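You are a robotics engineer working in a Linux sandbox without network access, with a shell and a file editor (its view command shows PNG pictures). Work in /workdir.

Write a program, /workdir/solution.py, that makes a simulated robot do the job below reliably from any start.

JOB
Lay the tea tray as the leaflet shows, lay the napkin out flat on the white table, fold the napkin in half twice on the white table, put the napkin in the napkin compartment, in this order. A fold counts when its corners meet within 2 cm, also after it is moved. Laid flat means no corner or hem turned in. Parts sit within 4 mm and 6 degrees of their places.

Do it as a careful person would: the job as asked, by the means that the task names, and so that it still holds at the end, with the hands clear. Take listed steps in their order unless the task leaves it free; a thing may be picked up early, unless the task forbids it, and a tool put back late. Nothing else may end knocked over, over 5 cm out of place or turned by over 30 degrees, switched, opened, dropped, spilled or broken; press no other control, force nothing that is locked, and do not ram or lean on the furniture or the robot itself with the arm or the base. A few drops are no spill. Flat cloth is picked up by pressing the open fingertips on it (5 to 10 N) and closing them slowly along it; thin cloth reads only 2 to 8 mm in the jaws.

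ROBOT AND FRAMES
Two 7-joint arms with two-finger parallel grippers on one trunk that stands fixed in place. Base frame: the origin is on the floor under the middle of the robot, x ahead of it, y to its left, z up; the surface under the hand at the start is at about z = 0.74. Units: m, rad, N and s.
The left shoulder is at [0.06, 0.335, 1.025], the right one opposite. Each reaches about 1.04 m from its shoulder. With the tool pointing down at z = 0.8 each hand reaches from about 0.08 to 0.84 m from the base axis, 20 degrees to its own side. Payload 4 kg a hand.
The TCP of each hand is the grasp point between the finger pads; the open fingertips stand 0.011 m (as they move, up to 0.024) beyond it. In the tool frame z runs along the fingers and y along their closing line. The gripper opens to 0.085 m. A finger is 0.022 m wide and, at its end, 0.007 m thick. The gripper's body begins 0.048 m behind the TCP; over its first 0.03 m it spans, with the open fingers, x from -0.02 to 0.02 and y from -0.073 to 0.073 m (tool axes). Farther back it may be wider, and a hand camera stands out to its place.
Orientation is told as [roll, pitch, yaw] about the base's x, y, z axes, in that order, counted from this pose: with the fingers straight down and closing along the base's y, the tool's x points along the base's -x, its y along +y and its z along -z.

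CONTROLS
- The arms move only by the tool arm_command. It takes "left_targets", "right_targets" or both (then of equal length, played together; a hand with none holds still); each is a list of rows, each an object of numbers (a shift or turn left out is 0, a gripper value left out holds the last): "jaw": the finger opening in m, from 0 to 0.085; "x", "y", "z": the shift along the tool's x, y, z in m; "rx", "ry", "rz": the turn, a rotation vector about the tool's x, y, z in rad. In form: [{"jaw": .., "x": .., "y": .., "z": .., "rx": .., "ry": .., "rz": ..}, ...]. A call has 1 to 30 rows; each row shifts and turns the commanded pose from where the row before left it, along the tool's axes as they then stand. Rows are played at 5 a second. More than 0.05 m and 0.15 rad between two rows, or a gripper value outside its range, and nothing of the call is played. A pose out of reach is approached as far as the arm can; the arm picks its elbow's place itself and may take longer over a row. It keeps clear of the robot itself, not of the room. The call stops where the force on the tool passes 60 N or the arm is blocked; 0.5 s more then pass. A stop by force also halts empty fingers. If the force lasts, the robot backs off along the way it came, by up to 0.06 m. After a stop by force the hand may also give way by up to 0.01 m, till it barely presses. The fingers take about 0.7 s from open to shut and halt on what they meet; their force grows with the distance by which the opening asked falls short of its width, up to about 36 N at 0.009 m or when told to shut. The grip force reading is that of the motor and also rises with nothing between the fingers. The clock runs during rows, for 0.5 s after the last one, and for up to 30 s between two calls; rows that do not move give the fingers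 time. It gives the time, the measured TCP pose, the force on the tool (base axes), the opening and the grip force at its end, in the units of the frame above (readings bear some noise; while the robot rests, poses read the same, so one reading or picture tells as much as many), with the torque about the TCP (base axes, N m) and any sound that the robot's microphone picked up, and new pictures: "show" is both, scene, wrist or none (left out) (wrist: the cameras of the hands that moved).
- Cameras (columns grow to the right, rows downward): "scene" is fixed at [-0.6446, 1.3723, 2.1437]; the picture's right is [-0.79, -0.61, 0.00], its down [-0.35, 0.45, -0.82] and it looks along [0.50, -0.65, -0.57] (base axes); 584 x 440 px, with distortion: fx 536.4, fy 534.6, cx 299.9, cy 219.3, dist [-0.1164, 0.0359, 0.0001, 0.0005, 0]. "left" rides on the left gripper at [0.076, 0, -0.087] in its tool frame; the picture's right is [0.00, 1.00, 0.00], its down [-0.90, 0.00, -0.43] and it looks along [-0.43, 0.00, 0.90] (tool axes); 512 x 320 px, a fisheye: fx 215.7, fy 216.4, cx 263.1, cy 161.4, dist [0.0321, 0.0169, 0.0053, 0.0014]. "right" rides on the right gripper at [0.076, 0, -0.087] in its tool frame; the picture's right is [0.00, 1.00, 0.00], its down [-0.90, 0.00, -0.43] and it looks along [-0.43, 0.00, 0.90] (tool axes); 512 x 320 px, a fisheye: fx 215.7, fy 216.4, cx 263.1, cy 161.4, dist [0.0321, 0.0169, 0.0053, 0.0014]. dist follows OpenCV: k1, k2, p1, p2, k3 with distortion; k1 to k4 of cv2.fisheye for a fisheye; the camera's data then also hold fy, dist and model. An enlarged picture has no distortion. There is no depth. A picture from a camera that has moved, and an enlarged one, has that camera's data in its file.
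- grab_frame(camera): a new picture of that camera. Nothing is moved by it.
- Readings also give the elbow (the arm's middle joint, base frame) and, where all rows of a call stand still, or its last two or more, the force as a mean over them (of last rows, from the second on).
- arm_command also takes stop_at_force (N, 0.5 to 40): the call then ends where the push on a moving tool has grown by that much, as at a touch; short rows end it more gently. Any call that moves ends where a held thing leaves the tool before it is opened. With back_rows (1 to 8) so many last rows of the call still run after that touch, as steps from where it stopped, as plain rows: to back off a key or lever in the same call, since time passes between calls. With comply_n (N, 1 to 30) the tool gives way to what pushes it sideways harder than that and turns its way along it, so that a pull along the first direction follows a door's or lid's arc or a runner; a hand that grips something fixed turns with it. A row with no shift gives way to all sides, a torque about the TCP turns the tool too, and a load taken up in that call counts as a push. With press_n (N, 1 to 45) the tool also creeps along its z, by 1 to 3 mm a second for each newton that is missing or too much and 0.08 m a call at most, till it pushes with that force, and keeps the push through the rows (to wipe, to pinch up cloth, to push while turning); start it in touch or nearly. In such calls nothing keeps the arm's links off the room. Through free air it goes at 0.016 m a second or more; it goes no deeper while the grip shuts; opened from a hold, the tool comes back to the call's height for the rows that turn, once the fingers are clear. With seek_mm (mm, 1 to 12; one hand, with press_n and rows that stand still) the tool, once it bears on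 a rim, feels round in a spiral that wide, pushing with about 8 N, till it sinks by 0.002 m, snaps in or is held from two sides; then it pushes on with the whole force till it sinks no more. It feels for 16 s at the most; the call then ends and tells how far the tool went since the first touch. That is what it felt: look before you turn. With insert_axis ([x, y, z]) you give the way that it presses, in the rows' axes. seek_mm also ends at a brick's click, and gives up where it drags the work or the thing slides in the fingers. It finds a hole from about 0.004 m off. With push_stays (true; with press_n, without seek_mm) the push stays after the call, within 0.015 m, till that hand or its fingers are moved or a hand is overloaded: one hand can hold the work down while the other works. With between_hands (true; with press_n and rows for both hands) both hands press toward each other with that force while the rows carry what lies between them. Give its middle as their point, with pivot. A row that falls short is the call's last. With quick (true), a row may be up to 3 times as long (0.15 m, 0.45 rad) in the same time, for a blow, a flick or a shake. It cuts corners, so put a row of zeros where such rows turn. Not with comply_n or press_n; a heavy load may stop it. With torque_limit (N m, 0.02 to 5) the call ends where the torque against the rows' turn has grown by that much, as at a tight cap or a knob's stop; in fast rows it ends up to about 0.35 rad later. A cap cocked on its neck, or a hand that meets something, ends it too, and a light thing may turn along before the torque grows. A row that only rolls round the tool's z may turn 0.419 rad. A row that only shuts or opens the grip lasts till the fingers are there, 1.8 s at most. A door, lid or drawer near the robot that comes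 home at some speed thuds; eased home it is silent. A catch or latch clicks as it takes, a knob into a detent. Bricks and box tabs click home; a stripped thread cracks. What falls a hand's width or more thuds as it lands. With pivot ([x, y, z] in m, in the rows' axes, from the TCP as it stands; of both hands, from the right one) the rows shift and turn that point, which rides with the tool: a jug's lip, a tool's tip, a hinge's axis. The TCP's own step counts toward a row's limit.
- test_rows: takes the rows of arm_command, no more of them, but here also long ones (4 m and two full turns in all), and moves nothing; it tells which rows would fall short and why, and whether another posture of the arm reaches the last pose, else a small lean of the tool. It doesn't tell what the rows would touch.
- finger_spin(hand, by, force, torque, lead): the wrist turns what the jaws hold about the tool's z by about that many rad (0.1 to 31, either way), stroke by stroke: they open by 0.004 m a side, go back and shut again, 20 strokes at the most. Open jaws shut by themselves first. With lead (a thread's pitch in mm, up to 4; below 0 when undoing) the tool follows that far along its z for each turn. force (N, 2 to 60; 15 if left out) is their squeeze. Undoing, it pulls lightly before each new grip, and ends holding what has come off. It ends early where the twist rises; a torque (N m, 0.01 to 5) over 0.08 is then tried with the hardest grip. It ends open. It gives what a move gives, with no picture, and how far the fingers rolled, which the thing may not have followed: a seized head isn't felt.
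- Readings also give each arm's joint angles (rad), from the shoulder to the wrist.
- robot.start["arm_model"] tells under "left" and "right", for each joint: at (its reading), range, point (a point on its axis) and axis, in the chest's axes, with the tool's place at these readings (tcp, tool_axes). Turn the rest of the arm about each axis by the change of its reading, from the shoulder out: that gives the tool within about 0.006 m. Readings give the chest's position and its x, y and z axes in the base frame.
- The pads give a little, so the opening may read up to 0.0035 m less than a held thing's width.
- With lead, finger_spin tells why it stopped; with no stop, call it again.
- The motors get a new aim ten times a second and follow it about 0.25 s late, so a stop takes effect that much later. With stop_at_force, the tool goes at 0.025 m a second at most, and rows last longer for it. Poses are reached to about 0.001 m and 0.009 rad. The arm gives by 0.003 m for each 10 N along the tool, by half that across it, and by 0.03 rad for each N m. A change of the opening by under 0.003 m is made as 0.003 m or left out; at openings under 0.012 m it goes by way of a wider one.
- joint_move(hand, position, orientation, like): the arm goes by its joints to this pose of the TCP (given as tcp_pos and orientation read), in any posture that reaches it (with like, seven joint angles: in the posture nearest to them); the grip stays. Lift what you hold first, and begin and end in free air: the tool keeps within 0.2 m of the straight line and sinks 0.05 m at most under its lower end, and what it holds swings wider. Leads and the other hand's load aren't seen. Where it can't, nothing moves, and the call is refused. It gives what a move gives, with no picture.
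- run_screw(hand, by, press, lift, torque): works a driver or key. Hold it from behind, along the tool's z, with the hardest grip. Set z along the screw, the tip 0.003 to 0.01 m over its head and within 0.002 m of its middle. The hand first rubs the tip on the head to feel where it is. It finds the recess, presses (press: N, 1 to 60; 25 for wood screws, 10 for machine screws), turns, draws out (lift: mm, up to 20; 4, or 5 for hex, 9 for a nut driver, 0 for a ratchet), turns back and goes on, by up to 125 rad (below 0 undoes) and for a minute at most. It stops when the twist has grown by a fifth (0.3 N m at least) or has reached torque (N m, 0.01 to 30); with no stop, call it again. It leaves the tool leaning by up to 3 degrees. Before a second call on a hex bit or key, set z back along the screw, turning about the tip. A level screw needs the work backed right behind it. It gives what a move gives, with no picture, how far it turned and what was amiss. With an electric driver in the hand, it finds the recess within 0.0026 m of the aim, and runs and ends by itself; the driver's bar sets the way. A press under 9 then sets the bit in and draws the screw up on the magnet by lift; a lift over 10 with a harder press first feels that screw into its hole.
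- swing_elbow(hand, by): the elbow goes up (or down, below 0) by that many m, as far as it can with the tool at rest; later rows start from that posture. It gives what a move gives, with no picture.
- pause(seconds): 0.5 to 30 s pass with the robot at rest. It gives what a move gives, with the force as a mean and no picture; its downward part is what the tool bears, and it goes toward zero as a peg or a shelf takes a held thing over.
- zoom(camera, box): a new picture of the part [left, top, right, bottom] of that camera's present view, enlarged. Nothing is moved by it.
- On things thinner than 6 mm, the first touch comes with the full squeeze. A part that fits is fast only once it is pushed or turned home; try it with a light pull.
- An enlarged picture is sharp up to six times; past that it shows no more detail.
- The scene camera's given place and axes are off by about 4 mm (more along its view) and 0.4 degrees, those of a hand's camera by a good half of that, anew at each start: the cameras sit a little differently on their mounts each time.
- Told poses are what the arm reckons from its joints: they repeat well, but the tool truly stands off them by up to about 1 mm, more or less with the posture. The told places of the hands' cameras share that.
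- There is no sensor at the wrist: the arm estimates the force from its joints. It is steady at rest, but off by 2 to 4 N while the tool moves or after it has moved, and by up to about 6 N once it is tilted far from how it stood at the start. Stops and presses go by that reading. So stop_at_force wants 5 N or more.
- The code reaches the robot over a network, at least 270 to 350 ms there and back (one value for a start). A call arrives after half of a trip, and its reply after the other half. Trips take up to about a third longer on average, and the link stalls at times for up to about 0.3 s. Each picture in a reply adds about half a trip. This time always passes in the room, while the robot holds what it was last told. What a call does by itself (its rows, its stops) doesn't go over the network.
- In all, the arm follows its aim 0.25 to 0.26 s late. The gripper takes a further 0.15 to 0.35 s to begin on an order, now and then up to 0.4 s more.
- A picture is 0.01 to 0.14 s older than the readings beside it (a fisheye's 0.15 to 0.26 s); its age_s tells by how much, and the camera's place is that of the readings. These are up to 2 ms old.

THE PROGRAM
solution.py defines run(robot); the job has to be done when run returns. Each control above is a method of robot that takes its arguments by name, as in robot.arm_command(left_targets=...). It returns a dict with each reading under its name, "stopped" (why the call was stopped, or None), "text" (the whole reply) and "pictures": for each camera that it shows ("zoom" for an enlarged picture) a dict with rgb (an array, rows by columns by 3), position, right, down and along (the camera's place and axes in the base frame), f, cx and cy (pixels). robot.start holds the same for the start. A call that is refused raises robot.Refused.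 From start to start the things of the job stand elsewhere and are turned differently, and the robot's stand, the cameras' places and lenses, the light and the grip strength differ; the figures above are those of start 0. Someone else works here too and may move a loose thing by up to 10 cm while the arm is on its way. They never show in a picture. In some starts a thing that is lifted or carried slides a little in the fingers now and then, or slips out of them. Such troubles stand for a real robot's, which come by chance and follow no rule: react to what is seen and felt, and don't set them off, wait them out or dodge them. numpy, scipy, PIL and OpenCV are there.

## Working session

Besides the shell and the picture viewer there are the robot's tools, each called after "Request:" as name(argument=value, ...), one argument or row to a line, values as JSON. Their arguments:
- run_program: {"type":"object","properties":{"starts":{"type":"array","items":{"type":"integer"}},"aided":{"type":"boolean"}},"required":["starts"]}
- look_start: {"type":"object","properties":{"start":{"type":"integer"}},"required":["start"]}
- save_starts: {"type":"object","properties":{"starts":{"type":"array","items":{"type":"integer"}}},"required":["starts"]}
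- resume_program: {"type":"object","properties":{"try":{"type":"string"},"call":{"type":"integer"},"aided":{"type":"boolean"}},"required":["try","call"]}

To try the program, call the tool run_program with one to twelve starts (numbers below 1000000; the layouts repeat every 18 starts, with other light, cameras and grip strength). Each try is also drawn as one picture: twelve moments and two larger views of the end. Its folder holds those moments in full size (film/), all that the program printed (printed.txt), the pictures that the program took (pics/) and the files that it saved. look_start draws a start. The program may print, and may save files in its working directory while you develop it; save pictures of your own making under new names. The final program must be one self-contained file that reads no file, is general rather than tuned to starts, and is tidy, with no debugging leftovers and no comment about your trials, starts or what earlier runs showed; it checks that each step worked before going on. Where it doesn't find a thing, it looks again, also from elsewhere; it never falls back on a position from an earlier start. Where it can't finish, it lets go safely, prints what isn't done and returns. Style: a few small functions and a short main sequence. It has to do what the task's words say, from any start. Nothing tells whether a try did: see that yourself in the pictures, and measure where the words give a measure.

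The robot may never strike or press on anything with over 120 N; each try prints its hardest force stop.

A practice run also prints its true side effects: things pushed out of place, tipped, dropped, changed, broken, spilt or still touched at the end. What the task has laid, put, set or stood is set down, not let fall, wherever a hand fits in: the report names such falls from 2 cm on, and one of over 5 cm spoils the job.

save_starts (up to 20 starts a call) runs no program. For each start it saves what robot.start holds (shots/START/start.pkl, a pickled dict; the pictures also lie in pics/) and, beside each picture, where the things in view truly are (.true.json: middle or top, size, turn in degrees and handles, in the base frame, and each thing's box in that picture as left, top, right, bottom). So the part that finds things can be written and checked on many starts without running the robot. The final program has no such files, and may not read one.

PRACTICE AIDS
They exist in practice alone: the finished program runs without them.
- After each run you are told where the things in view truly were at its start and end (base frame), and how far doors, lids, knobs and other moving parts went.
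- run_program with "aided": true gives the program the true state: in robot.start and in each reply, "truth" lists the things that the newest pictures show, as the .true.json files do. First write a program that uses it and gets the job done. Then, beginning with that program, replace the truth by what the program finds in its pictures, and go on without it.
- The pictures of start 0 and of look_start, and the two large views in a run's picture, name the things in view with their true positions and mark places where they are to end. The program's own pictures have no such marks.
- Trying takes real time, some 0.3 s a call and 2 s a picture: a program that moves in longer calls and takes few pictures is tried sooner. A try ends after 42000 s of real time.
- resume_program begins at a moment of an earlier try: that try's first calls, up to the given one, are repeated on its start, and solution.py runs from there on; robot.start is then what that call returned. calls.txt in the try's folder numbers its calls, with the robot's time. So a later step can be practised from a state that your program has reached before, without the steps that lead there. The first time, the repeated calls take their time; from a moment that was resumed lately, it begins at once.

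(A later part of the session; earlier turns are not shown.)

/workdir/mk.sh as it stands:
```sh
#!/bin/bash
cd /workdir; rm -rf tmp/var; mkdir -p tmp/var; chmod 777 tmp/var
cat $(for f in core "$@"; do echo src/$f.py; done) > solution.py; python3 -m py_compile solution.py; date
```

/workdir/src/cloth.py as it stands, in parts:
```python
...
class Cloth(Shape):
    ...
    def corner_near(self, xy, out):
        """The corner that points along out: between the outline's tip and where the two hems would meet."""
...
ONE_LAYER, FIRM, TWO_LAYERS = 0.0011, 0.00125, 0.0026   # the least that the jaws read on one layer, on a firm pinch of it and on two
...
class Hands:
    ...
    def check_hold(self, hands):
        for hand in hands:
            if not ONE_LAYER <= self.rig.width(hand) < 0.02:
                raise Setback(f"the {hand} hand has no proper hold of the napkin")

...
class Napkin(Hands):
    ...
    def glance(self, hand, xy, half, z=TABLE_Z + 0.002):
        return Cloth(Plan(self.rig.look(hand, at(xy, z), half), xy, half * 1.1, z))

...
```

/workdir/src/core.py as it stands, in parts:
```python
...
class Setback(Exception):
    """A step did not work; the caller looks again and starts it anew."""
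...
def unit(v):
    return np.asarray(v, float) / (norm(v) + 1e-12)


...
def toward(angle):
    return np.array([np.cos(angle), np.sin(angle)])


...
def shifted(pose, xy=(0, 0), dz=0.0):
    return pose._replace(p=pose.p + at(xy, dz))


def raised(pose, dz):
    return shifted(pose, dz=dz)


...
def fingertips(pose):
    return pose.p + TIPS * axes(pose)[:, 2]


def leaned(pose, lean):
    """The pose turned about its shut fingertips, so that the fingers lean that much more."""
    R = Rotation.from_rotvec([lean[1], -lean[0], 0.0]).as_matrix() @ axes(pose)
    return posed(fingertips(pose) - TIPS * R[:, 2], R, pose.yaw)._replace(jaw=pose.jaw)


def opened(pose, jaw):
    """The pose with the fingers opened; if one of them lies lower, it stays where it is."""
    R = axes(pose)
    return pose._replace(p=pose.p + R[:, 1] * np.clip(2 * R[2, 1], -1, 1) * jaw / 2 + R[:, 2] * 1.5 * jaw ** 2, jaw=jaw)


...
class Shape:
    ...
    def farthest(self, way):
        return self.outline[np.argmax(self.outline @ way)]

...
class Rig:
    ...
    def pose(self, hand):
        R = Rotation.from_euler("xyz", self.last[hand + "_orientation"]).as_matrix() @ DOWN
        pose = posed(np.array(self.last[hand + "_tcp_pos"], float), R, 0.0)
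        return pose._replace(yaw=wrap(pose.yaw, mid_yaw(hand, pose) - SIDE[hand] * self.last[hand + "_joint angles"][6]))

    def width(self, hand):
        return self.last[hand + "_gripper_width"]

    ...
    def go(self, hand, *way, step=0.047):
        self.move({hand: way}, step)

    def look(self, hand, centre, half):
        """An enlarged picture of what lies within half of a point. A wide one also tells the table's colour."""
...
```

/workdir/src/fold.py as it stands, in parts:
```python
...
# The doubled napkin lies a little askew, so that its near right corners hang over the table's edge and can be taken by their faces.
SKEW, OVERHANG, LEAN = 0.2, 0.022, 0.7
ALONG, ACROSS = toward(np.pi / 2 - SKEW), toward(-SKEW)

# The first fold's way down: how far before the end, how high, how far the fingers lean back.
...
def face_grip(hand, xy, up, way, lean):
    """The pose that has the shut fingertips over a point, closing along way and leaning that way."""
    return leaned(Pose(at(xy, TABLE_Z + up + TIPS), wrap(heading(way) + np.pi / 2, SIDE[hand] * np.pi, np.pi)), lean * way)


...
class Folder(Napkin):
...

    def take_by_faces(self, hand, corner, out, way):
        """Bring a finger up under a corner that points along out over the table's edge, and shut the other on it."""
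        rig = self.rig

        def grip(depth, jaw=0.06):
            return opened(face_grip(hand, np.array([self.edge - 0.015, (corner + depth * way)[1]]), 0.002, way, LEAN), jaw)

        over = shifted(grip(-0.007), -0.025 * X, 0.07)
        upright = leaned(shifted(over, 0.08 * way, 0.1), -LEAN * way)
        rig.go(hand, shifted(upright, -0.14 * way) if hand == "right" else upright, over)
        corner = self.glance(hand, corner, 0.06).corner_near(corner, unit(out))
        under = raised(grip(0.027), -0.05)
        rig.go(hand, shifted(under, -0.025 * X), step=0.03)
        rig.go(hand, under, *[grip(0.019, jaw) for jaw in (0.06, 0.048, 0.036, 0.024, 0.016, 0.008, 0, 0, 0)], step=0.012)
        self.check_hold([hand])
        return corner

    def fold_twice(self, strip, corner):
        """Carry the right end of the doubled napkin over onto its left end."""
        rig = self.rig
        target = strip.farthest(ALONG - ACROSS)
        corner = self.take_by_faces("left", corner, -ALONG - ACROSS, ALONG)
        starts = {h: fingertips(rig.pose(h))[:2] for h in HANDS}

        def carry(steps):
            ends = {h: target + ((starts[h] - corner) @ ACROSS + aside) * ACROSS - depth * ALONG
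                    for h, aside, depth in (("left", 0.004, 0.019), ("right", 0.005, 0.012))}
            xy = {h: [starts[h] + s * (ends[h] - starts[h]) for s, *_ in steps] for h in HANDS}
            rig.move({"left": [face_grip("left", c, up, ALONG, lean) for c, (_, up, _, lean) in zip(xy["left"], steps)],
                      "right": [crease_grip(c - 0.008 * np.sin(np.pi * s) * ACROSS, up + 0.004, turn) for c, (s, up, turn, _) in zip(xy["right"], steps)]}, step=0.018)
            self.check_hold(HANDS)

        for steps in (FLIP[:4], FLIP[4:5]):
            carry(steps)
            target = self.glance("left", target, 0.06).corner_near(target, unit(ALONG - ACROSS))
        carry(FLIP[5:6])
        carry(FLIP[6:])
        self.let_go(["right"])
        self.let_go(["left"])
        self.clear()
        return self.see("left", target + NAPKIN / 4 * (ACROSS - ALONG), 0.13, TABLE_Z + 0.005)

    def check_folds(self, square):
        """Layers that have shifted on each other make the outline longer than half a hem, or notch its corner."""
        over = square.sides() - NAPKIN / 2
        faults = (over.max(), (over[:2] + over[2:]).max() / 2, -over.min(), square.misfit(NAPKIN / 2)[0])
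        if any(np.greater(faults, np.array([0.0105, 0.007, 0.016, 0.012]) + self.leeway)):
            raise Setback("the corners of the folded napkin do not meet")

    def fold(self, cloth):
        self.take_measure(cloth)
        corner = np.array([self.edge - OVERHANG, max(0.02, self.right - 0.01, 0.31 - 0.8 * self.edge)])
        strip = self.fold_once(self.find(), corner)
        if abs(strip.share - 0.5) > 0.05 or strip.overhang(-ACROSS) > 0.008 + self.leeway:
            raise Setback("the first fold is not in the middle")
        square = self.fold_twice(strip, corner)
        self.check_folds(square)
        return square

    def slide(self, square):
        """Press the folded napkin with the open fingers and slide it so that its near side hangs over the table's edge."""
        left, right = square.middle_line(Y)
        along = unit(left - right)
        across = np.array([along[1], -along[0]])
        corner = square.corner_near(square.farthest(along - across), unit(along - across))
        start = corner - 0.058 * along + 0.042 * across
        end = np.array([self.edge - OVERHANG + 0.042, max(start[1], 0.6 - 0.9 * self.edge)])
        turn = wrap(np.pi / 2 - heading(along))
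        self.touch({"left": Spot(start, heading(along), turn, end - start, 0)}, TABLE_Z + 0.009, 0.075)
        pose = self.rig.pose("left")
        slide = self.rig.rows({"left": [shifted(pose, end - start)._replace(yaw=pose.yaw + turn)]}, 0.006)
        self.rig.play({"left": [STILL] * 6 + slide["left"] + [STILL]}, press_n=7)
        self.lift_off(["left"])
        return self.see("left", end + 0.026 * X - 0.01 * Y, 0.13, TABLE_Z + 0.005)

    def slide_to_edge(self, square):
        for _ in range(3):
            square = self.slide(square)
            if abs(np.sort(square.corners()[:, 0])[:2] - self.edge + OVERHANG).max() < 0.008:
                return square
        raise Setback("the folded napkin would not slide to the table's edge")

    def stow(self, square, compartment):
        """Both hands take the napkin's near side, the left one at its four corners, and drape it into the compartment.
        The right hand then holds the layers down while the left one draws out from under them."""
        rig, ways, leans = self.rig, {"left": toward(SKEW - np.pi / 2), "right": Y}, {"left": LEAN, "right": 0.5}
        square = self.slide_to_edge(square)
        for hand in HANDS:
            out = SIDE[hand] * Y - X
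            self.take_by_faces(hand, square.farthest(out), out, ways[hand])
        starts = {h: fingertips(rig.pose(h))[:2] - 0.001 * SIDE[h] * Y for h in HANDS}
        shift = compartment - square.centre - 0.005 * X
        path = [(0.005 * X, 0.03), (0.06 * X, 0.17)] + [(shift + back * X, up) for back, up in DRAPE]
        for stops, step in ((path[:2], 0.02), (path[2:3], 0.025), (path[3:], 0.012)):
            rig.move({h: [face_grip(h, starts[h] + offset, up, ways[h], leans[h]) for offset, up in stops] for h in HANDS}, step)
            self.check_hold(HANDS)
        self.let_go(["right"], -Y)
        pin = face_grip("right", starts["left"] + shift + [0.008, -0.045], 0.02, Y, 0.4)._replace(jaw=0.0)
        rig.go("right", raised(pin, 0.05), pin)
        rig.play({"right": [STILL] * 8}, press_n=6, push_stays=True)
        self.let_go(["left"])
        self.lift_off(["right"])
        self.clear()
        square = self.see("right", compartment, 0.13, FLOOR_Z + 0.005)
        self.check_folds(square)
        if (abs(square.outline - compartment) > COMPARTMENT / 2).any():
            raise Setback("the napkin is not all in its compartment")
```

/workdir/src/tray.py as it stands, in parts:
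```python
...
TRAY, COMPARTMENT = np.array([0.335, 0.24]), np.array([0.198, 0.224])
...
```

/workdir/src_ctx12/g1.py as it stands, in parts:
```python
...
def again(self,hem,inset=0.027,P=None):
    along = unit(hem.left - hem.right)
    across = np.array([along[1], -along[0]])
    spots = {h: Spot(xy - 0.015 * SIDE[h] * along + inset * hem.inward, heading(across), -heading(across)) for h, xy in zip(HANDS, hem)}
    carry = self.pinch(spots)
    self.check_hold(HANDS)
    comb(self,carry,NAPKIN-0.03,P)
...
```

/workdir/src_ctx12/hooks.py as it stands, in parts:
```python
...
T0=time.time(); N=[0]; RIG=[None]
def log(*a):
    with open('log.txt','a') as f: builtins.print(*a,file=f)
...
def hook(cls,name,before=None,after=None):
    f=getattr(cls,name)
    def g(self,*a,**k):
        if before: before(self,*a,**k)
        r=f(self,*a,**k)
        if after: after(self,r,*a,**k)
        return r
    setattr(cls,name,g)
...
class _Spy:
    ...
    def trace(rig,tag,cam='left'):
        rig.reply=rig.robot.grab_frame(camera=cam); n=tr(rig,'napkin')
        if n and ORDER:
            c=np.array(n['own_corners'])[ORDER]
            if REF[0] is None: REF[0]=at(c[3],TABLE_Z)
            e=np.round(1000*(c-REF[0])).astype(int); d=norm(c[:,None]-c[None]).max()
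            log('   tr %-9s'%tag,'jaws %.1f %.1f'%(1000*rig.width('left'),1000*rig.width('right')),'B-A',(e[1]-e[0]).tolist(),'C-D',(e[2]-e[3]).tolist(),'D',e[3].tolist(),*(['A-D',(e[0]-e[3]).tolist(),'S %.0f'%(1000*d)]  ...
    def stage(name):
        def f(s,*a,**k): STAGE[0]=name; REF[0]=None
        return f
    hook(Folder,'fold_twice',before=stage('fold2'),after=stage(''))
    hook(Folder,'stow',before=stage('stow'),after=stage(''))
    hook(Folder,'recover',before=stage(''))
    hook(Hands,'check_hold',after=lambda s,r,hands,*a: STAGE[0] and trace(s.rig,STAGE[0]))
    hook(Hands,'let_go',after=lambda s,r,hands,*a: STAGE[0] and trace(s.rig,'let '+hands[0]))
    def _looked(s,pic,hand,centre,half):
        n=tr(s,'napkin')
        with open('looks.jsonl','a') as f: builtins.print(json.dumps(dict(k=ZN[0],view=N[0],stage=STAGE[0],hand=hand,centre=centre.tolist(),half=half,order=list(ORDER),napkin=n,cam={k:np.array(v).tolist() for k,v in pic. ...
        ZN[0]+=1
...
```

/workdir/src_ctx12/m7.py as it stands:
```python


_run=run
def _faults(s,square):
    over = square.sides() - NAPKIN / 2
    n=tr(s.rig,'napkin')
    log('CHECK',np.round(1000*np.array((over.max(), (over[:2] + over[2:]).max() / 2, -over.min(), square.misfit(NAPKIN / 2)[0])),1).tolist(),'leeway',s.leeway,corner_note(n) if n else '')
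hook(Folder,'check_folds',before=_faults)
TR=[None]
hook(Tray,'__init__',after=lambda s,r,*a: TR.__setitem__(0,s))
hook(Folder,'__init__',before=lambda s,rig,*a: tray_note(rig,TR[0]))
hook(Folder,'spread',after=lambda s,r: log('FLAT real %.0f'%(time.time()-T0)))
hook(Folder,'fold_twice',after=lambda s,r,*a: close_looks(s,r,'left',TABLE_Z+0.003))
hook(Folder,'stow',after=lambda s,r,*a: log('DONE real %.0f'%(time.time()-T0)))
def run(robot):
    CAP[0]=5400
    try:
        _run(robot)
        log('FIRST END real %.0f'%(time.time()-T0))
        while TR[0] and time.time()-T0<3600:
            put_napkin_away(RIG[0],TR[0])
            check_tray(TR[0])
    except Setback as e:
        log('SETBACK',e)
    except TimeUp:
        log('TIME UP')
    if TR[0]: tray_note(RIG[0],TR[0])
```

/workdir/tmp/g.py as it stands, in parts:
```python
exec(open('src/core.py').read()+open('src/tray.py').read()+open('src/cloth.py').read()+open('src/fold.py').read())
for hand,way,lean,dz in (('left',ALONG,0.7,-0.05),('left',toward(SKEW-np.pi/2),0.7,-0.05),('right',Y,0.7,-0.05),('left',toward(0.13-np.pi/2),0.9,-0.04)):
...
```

```bash
cd /workdir && grep -h "edge err" runs/069_start*/log.txt | awk '{print $3}' | sort -n | uniq -c | tr '\n' ';'; echo; python3 - <<'E'
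def sub(f,a,b):
    s=open(f).read(); assert s.count(a)==1,(f,a,s.count(a))
    open(f,'w').write(s.replace(a,b))
f='src/fold.py'
sub(f,'''SKEW, OVERHANG, LEAN = 0.2, 0.022, 0.7
ALONG, ACROSS = toward(np.pi / 2 - SKEW), toward(-SKEW)
''','''SKEW, STRIP_OVERHANG, SQUARE_OVERHANG = 0.2, 0.022, 0.027
ALONG, ACROSS = toward(np.pi / 2 - SKEW), toward(-SKEW)

# A grip by the faces: the way that the fingers point, their lean, how far they reach in, and how low they pass under the corner.
Bite = namedtuple("Bite", "way lean depth under")
STRIP_BITE = Bite(ALONG, 0.7, 0.019, 0.04)
SQUARE_BITES = {"left": Bite(toward(0.13 - np.pi / 2), 0.9, 0.023, 0.04), "right": Bite(toward(np.pi / 2 - 0.13), 0.8, 0.019, 0.033)}
''')
s=open(f).read()
a=s.index('    def take_by_faces'); b=s.index('    def fold_twice')
s=s[:a]+'''    def take_by_faces(self, hand, corner, out, bite, most=0.005):
        """Bring a finger up under a corner that points along out over the table's edge, and shut the other on it.
        A hold thicker than most has rumpled the corner and is taken again."""
        rig, aside = self.rig, -0.035 * X

        def grip(depth, jaw=0.08):
            return opened(face_grip(hand, np.array([self.edge - 0.014, (corner + depth * bite.way)[1]]), 0.002, bite.way, bite.lean), jaw)

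        over = shifted(grip(-0.007), aside, 0.07)
        upright = leaned(shifted(over, 0.08 * bite.way, 0.1), -bite.lean * bite.way)
        rig.go(hand, shifted(upright, -0.14 * bite.way) if hand == "right" else upright, over)
        for last in (False, True):
            corner = self.glance(hand, corner, 0.06).corner_near(corner, unit(out))
            under = raised(grip(bite.depth + 0.01), -bite.under)
            rig.go(hand, shifted(under, aside), step=0.03)
            rig.go(hand, under, *[grip(bite.depth + jaw / 16, jaw) for jaw in np.linspace(0.08, -0.016, 13).clip(0)], step=0.012)
            if last or ONE_LAYER <= rig.width(hand) < most:
                break
            rig.go(hand, *[grip(bite.depth, jaw) for jaw in np.linspace(0.01, 0.08, 8)], under, shifted(under, aside), over, step=0.015)
        self.check_hold([hand])
        return corner

'''+s[b:]
open(f,'w').write(s)
sub(f,'''-ALONG - ACROSS, ALONG)''','''-ALONG - ACROSS, STRIP_BITE)''')
sub(f,'''(("left", 0.004, 0.019), ("right", 0.005, 0.012))''','''(("left", 0.004, STRIP_BITE.depth), ("right", 0.005, 0.012))''')
sub(f,'''corner = np.array([self.edge - OVERHANG, max''','''corner = np.array([self.edge - STRIP_OVERHANG, max''')
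sub(f,'''end = np.array([self.edge - OVERHANG + 0.042''','''end = np.array([self.edge - SQUARE_OVERHANG + 0.042''')
sub(f,'''- self.edge + OVERHANG).max() < 0.008:''','''- self.edge + SQUARE_OVERHANG).max() < 0.007:''')
sub(f,'''        rig, ways, leans = self.rig, {"left": toward(SKEW - np.pi / 2), "right": Y}, {"left": LEAN, "right": 0.5}
''','''        rig, leans = self.rig, {"left": 0.7, "right": 0.5}
''')
sub(f,'''            self.take_by_faces(hand, square.farthest(out), out, ways[hand])''','''            self.take_by_faces(hand, square.farthest(out), out, SQUARE_BITES[hand], 0.005 if hand == "left" else 0.02)''')
sub(f,'''up, ways[h], leans[h])''','''up, SQUARE_BITES[h].way, leans[h])''')
sub(f,'''        self.check_folds(square)
        if (abs(square.outline - compartment) > COMPARTMENT / 2).any():
            raise Setback("the napkin is not all in its compartment")''','''        if not 0.2 < square.share < 0.29 or (abs(square.outline - compartment) > COMPARTMENT / 2).any():
            raise Setback("the napkin does not lie folded in its compartment")''')
h='src/hooks.py'
sub(h,'''    hook(Folder,'fold_twice',before=stage('fold2'),after=stage(''))
''','''    hook(Folder,'fold_twice',before=stage('fold2'),after=stage(''))
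    hook(Folder,'fold_once',before=stage('fold1'),after=lambda s,*a: (trace(s.rig,'strip'),stage('')(s)))
    hook(Rig,'play',before=lambda s,rows,**k: STAGE[0]=='fold1' and k.get('press_n') and log('   prepress Fz',[round(s.last[h+'_contact_force'][2],1) for h in rows]))
    def _bitten(s,r,hand,*a):
        if hand=='left':
            st=STAGE[0]; STAGE[0]='bite'+st; s.rig.look(hand,fingertips(s.rig.pose(hand)),0.04); STAGE[0]=st
    hook(Folder,'take_by_faces',after=_bitten)
''')
m='src/m7.py'
sub(m,"CAP[0]=5400","CAP[0]=3900")
sub(m,"time.time()-T0<3600","time.time()-T0<3000")
E
grep -n "LEAN\|[^_]OVERHANG" src/fold.py; sed -n '/def stow/,$p' src/fold.py
```

```text
      1 -3.1;      1 -2.9;      1 -2.7;      3 -1.9;      1 -1.1;      3 -1.0;      5 -0.8;      1 -0.3;      1 -0.1;      3 0.3;      2 0.7;      3 0.8;      3 0.9;      1 1.2;      3 1.3;      1 1.7;      4 1.8;      1 2.0;      2 2.3;      1 3.0;      1 4.0;
    def stow(self, square, compartment):
        """Both hands take the napkin's near side, the left one at its four corners, and drape it into the compartment.
        The right hand then holds the layers down while the left one draws out from under them."""
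        rig, leans = self.rig, {"left": 0.7, "right": 0.5}
        square = self.slide_to_edge(square)
        for hand in HANDS:
            out = SIDE[hand] * Y - X
            self.take_by_faces(hand, square.farthest(out), out, SQUARE_BITES[hand], 0.005 if hand == "left" else 0.02)
        starts = {h: fingertips(rig.pose(h))[:2] - 0.001 * SIDE[h] * Y for h in HANDS}
        shift = compartment - square.centre - 0.005 * X
        path = [(0.005 * X, 0.03), (0.06 * X, 0.17)] + [(shift + back * X, up) for back, up in DRAPE]
        for stops, step in ((path[:2], 0.02), (path[2:3], 0.025), (path[3:], 0.012)):
            rig.move({h: [face_grip(h, starts[h] + offset, up, SQUARE_BITES[h].way, leans[h]) for offset, up in stops] for h in HANDS}, step)
            self.check_hold(HANDS)
        self.let_go(["right"], -Y)
        pin = face_grip("right", starts["left"] + shift + [0.008, -0.045], 0.02, Y, 0.4)._replace(jaw=0.0)
        rig.go("right", raised(pin, 0.05), pin)
        rig.play({"right": [STILL] * 8}, press_n=6, push_stays=True)
        self.let_go(["left"])
        self.lift_off(["right"])
        self.clear()
        square = self.see("right", compartment, 0.13, FLOOR_Z + 0.005)
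        if not 0.2 < square.share < 0.29 or (abs(square.outline - compartment) > COMPARTMENT / 2).any():
            raise Setback("the napkin does not lie folded in its compartment")
```

```bash
cd /workdir && ./mk.sh tray cloth fold main hooks m7
```

```text
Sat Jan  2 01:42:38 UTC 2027
```

Request:
run_program(
  starts=[128,129,133,134,139,143,130,136,137,141,126,140],
  aided=true,
)

```text
start 128: the program ran to its end; ended at 1232 s after 516 calls; force stops 0; side effects: none; picture: runs/071_start128/film.png
truly, at the start (base frame, m): coaster middle [0.547, -0.357, 0.748], turned -9.0 degrees; teacup middle [0.65, -0.443, 0.773], turned 155.0 degrees; teacup cover middle [0.483, -0.519, 0.753], turned 31.0 degrees; sugar pot middle [0.875, -0.331, 0.761], turned -6.0 degrees; sugar pot lid middle [0.605, -0.556, 0.753], turned -175.0 degrees; creamer middle [0.759, -0.413, 0.766], turned -24.0 degrees; napkin middle [0.585, 0.082, 0.758], its own corners [[0.624, 0.098, 0.741], [0.577, 0.166, 0.744], [0.513, 0.071, 0.763], [0.655, 0.009, 0.741]], 23% lying open; white table top [0.695, 0.02, 0.74], turned 90.0 degrees; napkin compartment top [0.495, -0.18, 0.746], turned -90.0 degrees; tea tray middle [0.555, -0.18, 0.749], turned -90.0 degrees; leaflet middle [0.891, -0.06, 0.873], turned -80.0 degrees
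truly, at the end (base frame, m): coaster middle [0.659, -0.251, 0.754], turned -9.0 degrees; teacup middle [0.659, -0.251, 0.788], turned 154.0 degrees; teacup cover middle [0.66, -0.251, 0.828], turned 31.0 degrees; sugar pot middle [0.659, -0.176, 0.767], turned -66.0 degrees; sugar pot lid middle [0.66, -0.176, 0.795], turned -175.0 degrees; creamer middle [0.66, -0.106, 0.772], turned -90.0 degrees; napkin middle [0.578, 0.12, 0.742], its own corners [[0.448, -0.023, 0.741], [0.715, -0.008, 0.75], [0.71, 0.262, 0.741], [0.453, 0.243, 0.756]], 97% lying open; white table top [0.695, 0.02, 0.74], turned 90.0 degrees; napkin compartment top [0.494, -0.18, 0.746], turned -90.0 degrees; leaflet middle [0.891, -0.06, 0.873], turned -80.0 degrees; tea tray middle [0.555, -0.18, 0.749], turned -90.0 degrees

start 129: the program ran to its end; ended at 1135 s after 451 calls; force stops 0; side effects: none; picture: runs/071_start129/film.png
truly, at the start (base frame, m): coaster middle [0.467, -0.528, 0.748], turned -74.0 degrees; teacup middle [0.689, -0.342, 0.773], turned -92.0 degrees; teacup cover middle [0.527, -0.423, 0.753], turned 123.0 degrees; sugar pot middle [0.817, -0.382, 0.761], turned -69.0 degrees; sugar pot lid middle [0.581, -0.314, 0.753], turned 122.0 degrees; creamer middle [0.686, -0.474, 0.766], turned -137.0 degrees; napkin middle [0.533, 0.193, 0.757], its own corners [[0.596, 0.203, 0.741], [0.561, 0.266, 0.755], [0.448, 0.284, 0.744], [0.58, 0.165, 0.741]], 22% lying open; white table top [0.745, 0.07, 0.74], turned 90.0 degrees; napkin compartment top [0.545, -0.13, 0.746], turned -90.0 degrees; tea tray middle [0.605, -0.13, 0.749], turned -90.0 degrees
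truly, at the end (base frame, m): coaster middle [0.71, -0.2, 0.754], turned -77.0 degrees; teacup middle [0.71, -0.2, 0.788], turned -92.0 degrees; teacup cover middle [0.71, -0.2, 0.828], turned 123.0 degrees; sugar pot middle [0.709, -0.126, 0.767], turned -128.0 degrees; sugar pot lid middle [0.709, -0.125, 0.795], turned 123.0 degrees; creamer middle [0.709, -0.055, 0.772], turned -89.0 degrees; napkin middle [0.654, 0.222, 0.745], its own corners [[0.723, 0.05, 0.745], [0.727, 0.287, 0.749], [0.499, 0.344, 0.746], [0.718, 0.261, 0.741]], 45% lying open; white table top [0.745, 0.07, 0.74], turned 90.0 degrees; napkin compartment top [0.545, -0.13, 0.746], turned -90.0 degrees; leaflet middle [0.894, -0.096, 0.873], turned -88.0 degrees; tea tray middle [0.605, -0.13, 0.749], turned -90.0 degrees

start 133: the program ran to its end; ended at 1205 s after 513 calls; force stops 0; side effects: none; picture: runs/071_start133/film.png
truly, at the start (base frame, m): coaster middle [0.618, -0.35, 0.748], turned -149.0 degrees; teacup middle [0.797, -0.225, 0.773], turned -95.0 degrees; teacup cover middle [0.496, -0.379, 0.753], turned 51.0 degrees; sugar pot middle [0.604, -0.241, 0.761], turned 2.0 degrees; sugar pot lid middle [0.63, -0.475, 0.753], turned 136.0 degrees; creamer middle [0.423, -0.244, 0.766], turned 80.0 degrees; napkin middle [0.423, 0.24, 0.76], its own corners [[0.477, 0.258, 0.741], [0.423, 0.329, 0.744], [0.374, 0.301, 0.741], [0.437, 0.124, 0.778]], 24% lying open; white table top [0.645, 0.12, 0.74], turned 90.0 degrees; napkin compartment top [0.445, -0.08, 0.746], turned -90.0 degrees; tea tray middle [0.505, -0.08, 0.749], turned -90.0 degrees
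truly, at the end (base frame, m): coaster middle [0.596, -0.152, 0.754], turned -149.0 degrees; teacup middle [0.597, -0.152, 0.788], turned -96.0 degrees; teacup cover middle [0.597, -0.152, 0.828], turned 50.0 degrees; sugar pot middle [0.598, -0.076, 0.767], turned 135.0 degrees; sugar pot lid middle [0.598, -0.074, 0.799], turned 140.0 degrees; creamer middle [0.596, -0.002, 0.772], turned -89.0 degrees; napkin middle [0.467, 0.294, 0.75], its own corners [[0.403, 0.466, 0.741], [0.494, 0.286, 0.741], [0.57, 0.209, 0.764], [0.534, 0.267, 0.741]], 30% lying open; white table top [0.645, 0.12, 0.74], turned 90.0 degrees; napkin compartment top [0.433, -0.077, 0.746], turned -90.0 degrees; leaflet middle [0.862, 0.088, 0.873], turned -90.0 degrees; tea tray middle [0.494, -0.078, 0.749], turned -90.0 degrees

start 134: the program ran to its end; ended at 1141 s after 409 calls; force stops 0; side effects: none; picture: runs/071_start134/film.png
truly, at the start (base frame, m): coaster middle [0.485, -0.452, 0.748], turned 29.0 degrees; teacup middle [0.852, -0.365, 0.773], turned 41.0 degrees; teacup cover middle [0.387, -0.534, 0.753], turned 77.0 degrees; sugar pot middle [0.731, -0.432, 0.761], turned -66.0 degrees; sugar pot lid middle [0.604, -0.47, 0.753], turned -89.0 degrees; creamer middle [0.636, -0.566, 0.766], turned -174.0 degrees; napkin middle [0.542, 0.113, 0.763], its own corners [[0.588, 0.136, 0.741], [0.51, 0.189, 0.741], [0.485, 0.142, 0.748], [0.609, 0.034, 0.741]], 19% lying open; white table top [0.695, -0.03, 0.74], turned 90.0 degrees; napkin compartment top [0.495, -0.23, 0.746], turned -90.0 degrees; tea tray middle [0.555, -0.23, 0.749], turned -90.0 degrees
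truly, at the end (base frame, m): coaster middle [0.659, -0.303, 0.754], turned 29.0 degrees; teacup middle [0.66, -0.303, 0.788], turned 42.0 degrees; teacup cover middle [0.659, -0.302, 0.828], turned 76.0 degrees; sugar pot middle [0.66, -0.226, 0.767], turned -65.0 degrees; sugar pot lid middle [0.66, -0.227, 0.795], turned -89.0 degrees; creamer middle [0.66, -0.157, 0.772], turned -89.0 degrees; napkin middle [0.5, 0.073, 0.743], its own corners [[0.387, 0.214, 0.741], [0.619, 0.196, 0.741], [0.628, -0.067, 0.748], [0.379, -0.042, 0.741]], 90% lying open; white table top [0.695, -0.03, 0.74], turned 90.0 degrees; napkin compartment top [0.495, -0.23, 0.746], turned -90.0 degrees; tea tray middle [0.555, -0.23, 0.749], turned -90.0 degrees; leaflet middle [0.857, -0.049, 0.873], turned -93.0 degrees

start 139: the program ran to its end; ended at 1911 s after 842 calls; force stops 0; side effects: none; picture: runs/071_start139/film.png
truly, at the start (base frame, m): coaster middle [0.37, -0.367, 0.748], turned -103.0 degrees; teacup middle [0.59, -0.362, 0.773], turned -107.0 degrees; teacup cover middle [0.468, -0.38, 0.753], turned -158.0 degrees; sugar pot middle [0.805, -0.39, 0.761], turned 26.0 degrees; sugar pot lid middle [0.599, -0.563, 0.753], turned 101.0 degrees; creamer middle [0.559, -0.442, 0.766], turned 77.0 degrees; napkin middle [0.513, 0.093, 0.756], its own corners [[0.533, 0.145, 0.741], [0.454, 0.172, 0.741], [0.468, 0.025, 0.742], [0.596, 0.11, 0.752]], 22% lying open; white table top [0.695, 0.02, 0.74], turned 90.0 degrees; napkin compartment top [0.495, -0.18, 0.746], turned -90.0 degrees; tea tray middle [0.555, -0.18, 0.749], turned -90.0 degrees
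truly, at the end (base frame, m): coaster middle [0.66, -0.252, 0.754], turned -102.0 degrees; teacup middle [0.66, -0.252, 0.788], turned -107.0 degrees; teacup cover middle [0.66, -0.252, 0.828], turned -158.0 degrees; sugar pot middle [0.659, -0.176, 0.767], turned 76.0 degrees; sugar pot lid middle [0.66, -0.176, 0.795], turned 101.0 degrees; creamer middle [0.659, -0.105, 0.772], turned -91.0 degrees; napkin middle [0.36, 0.285, 0.73], its own corners [[0.333, 0.342, 0.685], [0.345, 0.345, 0.682], [0.339, 0.348, 0.684], [0.335, 0.348, 0.683]], 18% lying open; white table top [0.695, 0.02, 0.74], turned 90.0 degrees; napkin compartment top [0.495, -0.18, 0.746], turned -90.0 degrees; tea tray middle [0.555, -0.18, 0.749], turned -90.0 degrees

start 143: the program ran to its end; ended at 1224 s after 532 calls; force stops 0; side effects: none; picture: runs/071_start143/film.png
truly, at the start (base frame, m): coaster middle [0.601, -0.39, 0.748], turned -48.0 degrees; teacup middle [0.701, -0.353, 0.773], turned 56.0 degrees; teacup cover middle [0.369, -0.523, 0.753], turned -150.0 degrees; sugar pot middle [0.5, -0.523, 0.761], turned 130.0 degrees; sugar pot lid middle [0.466, -0.412, 0.753], turned 128.0 degrees; creamer middle [0.366, -0.319, 0.766], turned -59.0 degrees; napkin middle [0.48, 0.237, 0.758], its own corners [[0.519, 0.267, 0.741], [0.474, 0.325, 0.751], [0.38, 0.253, 0.741], [0.563, 0.209, 0.743]], 22% lying open; white table top [0.645, 0.07, 0.74], turned 90.0 degrees; napkin compartment top [0.445, -0.13, 0.746], turned -90.0 degrees; tea tray middle [0.505, -0.13, 0.749], turned -90.0 degrees
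truly, at the end (base frame, m): coaster middle [0.608, -0.202, 0.754], turned -47.0 degrees; teacup middle [0.61, -0.202, 0.788], turned 54.0 degrees; teacup cover middle [0.61, -0.202, 0.828], turned -150.0 degrees; sugar pot middle [0.609, -0.124, 0.767], turned 130.0 degrees; sugar pot lid middle [0.609, -0.124, 0.795], turned 128.0 degrees; creamer middle [0.608, -0.055, 0.772], turned -91.0 degrees; napkin middle [0.435, -0.127, 0.752], its own corners [[0.369, -0.066, 0.756], [0.377, -0.063, 0.754], [0.386, -0.054, 0.759], [0.399, -0.063, 0.746]], 25% lying open; white table top [0.645, 0.07, 0.74], turned 90.0 degrees; napkin compartment top [0.444, -0.13, 0.746], turned -90.0 degrees; tea tray middle [0.505, -0.13, 0.749], turned -90.0 degrees; leaflet middle [0.816, -0.031, 0.873], turned -94.0 degrees

start 130: the program ran to its end; ended at 2337 s after 1105 calls; force stops 0; side effects: none; picture: runs/071_start130/film.png
truly, at the start (base frame, m): coaster middle [0.405, -0.452, 0.748], turned 19.0 degrees; teacup middle [0.485, -0.381, 0.773], turned 88.0 degrees; teacup cover middle [0.544, -0.584, 0.753], turned -167.0 degrees; sugar pot middle [0.667, -0.355, 0.761], turned -56.0 degrees; sugar pot lid middle [0.629, -0.443, 0.753], turned 61.0 degrees; creamer middle [0.726, -0.475, 0.766], turned 172.0 degrees; napkin middle [0.47, 0.114, 0.755], its own corners [[0.527, 0.142, 0.741], [0.562, 0.179, 0.754], [0.421, 0.19, 0.741], [0.51, 0.068, 0.741]], 24% lying open; white table top [0.695, 0.02, 0.74], turned 90.0 degrees; napkin compartment top [0.495, -0.18, 0.746], turned -90.0 degrees; tea tray middle [0.555, -0.18, 0.749], turned -90.0 degrees; leaflet middle [0.882, -0.079, 0.873], turned -98.0 degrees
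truly, at the end (base frame, m): coaster middle [0.66, -0.252, 0.754], turned 19.0 degrees; teacup middle [0.66, -0.253, 0.788], turned 89.0 degrees; teacup cover middle [0.66, -0.253, 0.828], turned -167.0 degrees; sugar pot middle [0.659, -0.175, 0.767], turned -56.0 degrees; sugar pot lid middle [0.66, -0.175, 0.795], turned 59.0 degrees; creamer middle [0.658, -0.106, 0.772], turned -89.0 degrees; napkin middle [0.373, 0.285, 0.737], its own corners [[0.316, 0.344, 0.716], [0.339, 0.348, 0.71], [0.334, 0.352, 0.711], [0.33, 0.352, 0.712]], 22% lying open; white table top [0.695, 0.02, 0.74], turned 90.0 degrees; napkin compartment top [0.495, -0.18, 0.746], turned -90.0 degrees; tea tray middle [0.555, -0.18, 0.749], turned -90.0 degrees

start 136: the program ran to its end; ended at 1464 s after 608 calls; force stops 0; side effects: none; picture: runs/071_start136/film.png
truly, at the start (base frame, m): coaster middle [0.501, -0.371, 0.748], turned 152.0 degrees; teacup middle [0.406, -0.492, 0.773], turned 65.0 degrees; teacup cover middle [0.585, -0.502, 0.753], turned -44.0 degrees; sugar pot middle [0.619, -0.294, 0.761], turned -8.0 degrees; sugar pot lid middle [0.682, -0.468, 0.753], turned -154.0 degrees; creamer middle [0.386, -0.398, 0.766], turned 34.0 degrees; napkin middle [0.499, 0.202, 0.759], its own corners [[0.547, 0.233, 0.741], [0.515, 0.319, 0.759], [0.427, 0.17, 0.741], [0.555, 0.15, 0.741]], 21% lying open; white table top [0.645, 0.07, 0.74], turned 90.0 degrees; napkin compartment top [0.445, -0.13, 0.746], turned -90.0 degrees; tea tray middle [0.505, -0.13, 0.749], turned -90.0 degrees
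truly, at the end (base frame, m): coaster middle [0.608, -0.201, 0.754], turned 33.0 degrees; teacup middle [0.608, -0.201, 0.788], turned 65.0 degrees; teacup cover middle [0.607, -0.201, 0.828], turned -43.0 degrees; sugar pot middle [0.608, -0.126, 0.767], turned -13.0 degrees; sugar pot lid middle [0.607, -0.126, 0.795], turned -154.0 degrees; creamer middle [0.448, -0.35, 0.759], turned 84.0 degrees; napkin middle [0.539, 0.189, 0.743], its own corners [[0.4, 0.057, 0.741], [0.667, 0.056, 0.741], [0.656, 0.325, 0.741], [0.418, 0.319, 0.742]], 91% lying open; white table top [0.645, 0.07, 0.74], turned 90.0 degrees; napkin compartment top [0.445, -0.129, 0.746], turned -90.0 degrees; tea tray middle [0.505, -0.129, 0.749], turned -90.0 degrees; leaflet middle [0.813, -0.147, 0.873], turned -83.0 degrees

start 137: the program ran to its end; ended at 1116 s after 471 calls; force stops 0; side effects: none; picture: runs/071_start137/film.png
truly, at the start (base frame, m): coaster middle [0.495, -0.423, 0.748], turned -164.0 degrees; teacup middle [0.682, -0.505, 0.773], turned -80.0 degrees; teacup cover middle [0.427, -0.532, 0.753], turned 66.0 degrees; sugar pot middle [0.569, -0.511, 0.761], turned -166.0 degrees; sugar pot lid middle [0.647, -0.429, 0.753], turned -12.0 degrees; creamer middle [0.534, -0.599, 0.766], turned -174.0 degrees; napkin middle [0.521, 0.013, 0.762], its own corners [[0.576, 0.032, 0.741], [0.522, 0.092, 0.743], [0.476, 0.076, 0.744], [0.513, -0.061, 0.769]], 23% lying open; white table top [0.645, -0.03, 0.74], turned 90.0 degrees; napkin compartment top [0.445, -0.23, 0.746], turned -90.0 degrees; tea tray middle [0.505, -0.23, 0.749], turned -90.0 degrees
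truly, at the end (base frame, m): coaster middle [0.61, -0.302, 0.754], turned -165.0 degrees; teacup middle [0.609, -0.301, 0.788], turned -80.0 degrees; teacup cover middle [0.61, -0.301, 0.828], turned 70.0 degrees; sugar pot middle [0.61, -0.225, 0.767], turned -166.0 degrees; sugar pot lid middle [0.609, -0.226, 0.795], turned -12.0 degrees; creamer middle [0.609, -0.157, 0.772], turned -90.0 degrees; napkin middle [0.438, -0.224, 0.75], its own corners [[0.377, -0.158, 0.751], [0.379, -0.177, 0.76], [0.377, -0.157, 0.749], [0.376, -0.158, 0.75]], 26% lying open; white table top [0.645, -0.03, 0.74], turned 90.0 degrees; napkin compartment top [0.444, -0.23, 0.746], turned -90.0 degrees; tea tray middle [0.505, -0.23, 0.749], turned -90.0 degrees; leaflet middle [0.828, -0.135, 0.873], turned -95.0 degrees

start 141: the program ran to its end; ended at 1228 s after 482 calls; force stops 0; side effects: none; picture: runs/071_start141/film.png
truly, at the start (base frame, m): coaster middle [0.424, -0.34, 0.748], turned 112.0 degrees; teacup middle [0.604, -0.312, 0.773], turned -99.0 degrees; teacup cover middle [0.551, -0.484, 0.753], turned 41.0 degrees; sugar pot middle [0.701, -0.327, 0.761], turned -15.0 degrees; sugar pot lid middle [0.701, -0.432, 0.753], turned -28.0 degrees; creamer middle [0.518, -0.314, 0.766], turned 140.0 degrees; napkin middle [0.578, 0.247, 0.758], its own corners [[0.629, 0.278, 0.741], [0.56, 0.322, 0.755], [0.515, 0.309, 0.741], [0.614, 0.235, 0.741]], 20% lying open; white table top [0.695, 0.07, 0.74], turned 90.0 degrees; napkin compartment top [0.495, -0.13, 0.746], turned -90.0 degrees; tea tray middle [0.555, -0.13, 0.749], turned -90.0 degrees; leaflet middle [0.879, 0.001, 0.873], turned -77.0 degrees
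truly, at the end (base frame, m): coaster middle [0.661, -0.203, 0.754], turned 112.0 degrees; teacup middle [0.66, -0.202, 0.788], turned -99.0 degrees; teacup cover middle [0.659, -0.202, 0.828], turned 41.0 degrees; sugar pot middle [0.661, -0.126, 0.767], turned -15.0 degrees; sugar pot lid middle [0.661, -0.126, 0.795], turned -28.0 degrees; creamer middle [0.66, -0.056, 0.772], turned -89.0 degrees; napkin middle [0.602, 0.172, 0.743], its own corners [[0.725, 0.304, 0.75], [0.727, 0.06, 0.745], [0.485, 0.029, 0.741], [0.465, 0.295, 0.741]], 87% lying open; white table top [0.695, 0.07, 0.74], turned 90.0 degrees; napkin compartment top [0.495, -0.13, 0.746], turned -90.0 degrees; leaflet middle [0.879, 0.001, 0.873], turned -77.0 degrees; tea tray middle [0.555, -0.13, 0.749], turned -90.0 degrees

start 126: the program ran to its end; ended at 1307 s after 492 calls; force stops 0; side effects: none; picture: runs/071_start126/film.png
truly, at the start (base frame, m): coaster middle [0.31, -0.322, 0.748], turned 69.0 degrees; teacup middle [0.455, -0.351, 0.773], turned 64.0 degrees; teacup cover middle [0.454, -0.486, 0.753], turned 114.0 degrees; sugar pot middle [0.655, -0.3, 0.761], turned -74.0 degrees; sugar pot lid middle [0.301, -0.48, 0.753], turned 175.0 degrees; creamer middle [0.635, -0.384, 0.766], turned 82.0 degrees; napkin middle [0.447, 0.116, 0.761], its own corners [[0.492, 0.134, 0.741], [0.442, 0.212, 0.745], [0.367, 0.141, 0.741], [0.504, 0.072, 0.741]], 21% lying open; white table top [0.595, 0.07, 0.74], turned 90.0 degrees; napkin compartment top [0.395, -0.13, 0.746], turned -90.0 degrees; tea tray middle [0.455, -0.13, 0.749], turned -90.0 degrees; leaflet middle [0.773, 0.061, 0.873], turned -95.0 degrees
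truly, at the end (base frame, m): coaster middle [0.561, -0.203, 0.754], turned 125.0 degrees; teacup middle [0.56, -0.202, 0.788], turned 67.0 degrees; teacup cover middle [0.56, -0.202, 0.828], turned 114.0 degrees; sugar pot middle [0.561, -0.126, 0.767], turned -74.0 degrees; sugar pot lid middle [0.56, -0.127, 0.795], turned 174.0 degrees; creamer middle [0.561, -0.057, 0.772], turned -89.0 degrees; napkin middle [0.541, 0.198, 0.748], its own corners [[0.632, 0.296, 0.744], [0.636, 0.058, 0.762], [0.585, 0.229, 0.753], [0.388, 0.295, 0.741]], 47% lying open; white table top [0.595, 0.07, 0.74], turned 90.0 degrees; napkin compartment top [0.395, -0.13, 0.746], turned -90.0 degrees; leaflet middle [0.773, 0.061, 0.873], turned -95.0 degrees; tea tray middle [0.455, -0.13, 0.749], turned -90.0 degrees

start 140: the program ran to its end; ended at 1061 s after 414 calls; force stops 0; side effects: none; picture: runs/071_start140/film.png
truly, at the start (base frame, m): coaster middle [0.329, -0.363, 0.748], turned -114.0 degrees; teacup middle [0.715, -0.354, 0.773], turned -164.0 degrees; teacup cover middle [0.391, -0.474, 0.753], turned 169.0 degrees; sugar pot middle [0.52, -0.403, 0.761], turned 62.0 degrees; sugar pot lid middle [0.422, -0.603, 0.753], turned 0.0 degrees; creamer middle [0.501, -0.56, 0.766], turned 145.0 degrees; napkin middle [0.494, 0.122, 0.758], its own corners [[0.535, 0.169, 0.741], [0.501, 0.224, 0.741], [0.412, 0.097, 0.741], [0.596, 0.047, 0.741]], 26% lying open; white table top [0.595, 0.02, 0.74], turned 90.0 degrees; napkin compartment top [0.395, -0.18, 0.746], turned -90.0 degrees; tea tray middle [0.455, -0.18, 0.749], turned -90.0 degrees; leaflet middle [0.78, -0.065, 0.873], turned -99.0 degrees
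truly, at the end (base frame, m): coaster middle [0.558, -0.253, 0.754], turned -114.0 degrees; teacup middle [0.559, -0.253, 0.788], turned -166.0 degrees; teacup cover middle [0.558, -0.253, 0.828], turned 169.0 degrees; sugar pot middle [0.559, -0.175, 0.767], turned 61.0 degrees; sugar pot lid middle [0.559, -0.176, 0.795], turned 0.0 degrees; creamer middle [0.558, -0.107, 0.772], turned -89.0 degrees; napkin middle [0.382, -0.179, 0.753], its own corners [[0.331, -0.107, 0.747], [0.322, -0.114, 0.755], [0.329, -0.11, 0.747], [0.328, -0.114, 0.747]], 25% lying open; white table top [0.595, 0.02, 0.74], turned 90.0 degrees; napkin compartment top [0.394, -0.18, 0.746], turned -90.0 degrees; tea tray middle [0.455, -0.18, 0.749], turned -90.0 degrees; leaflet middle [0.78, -0.065, 0.873], turned -99.0 degrees
```

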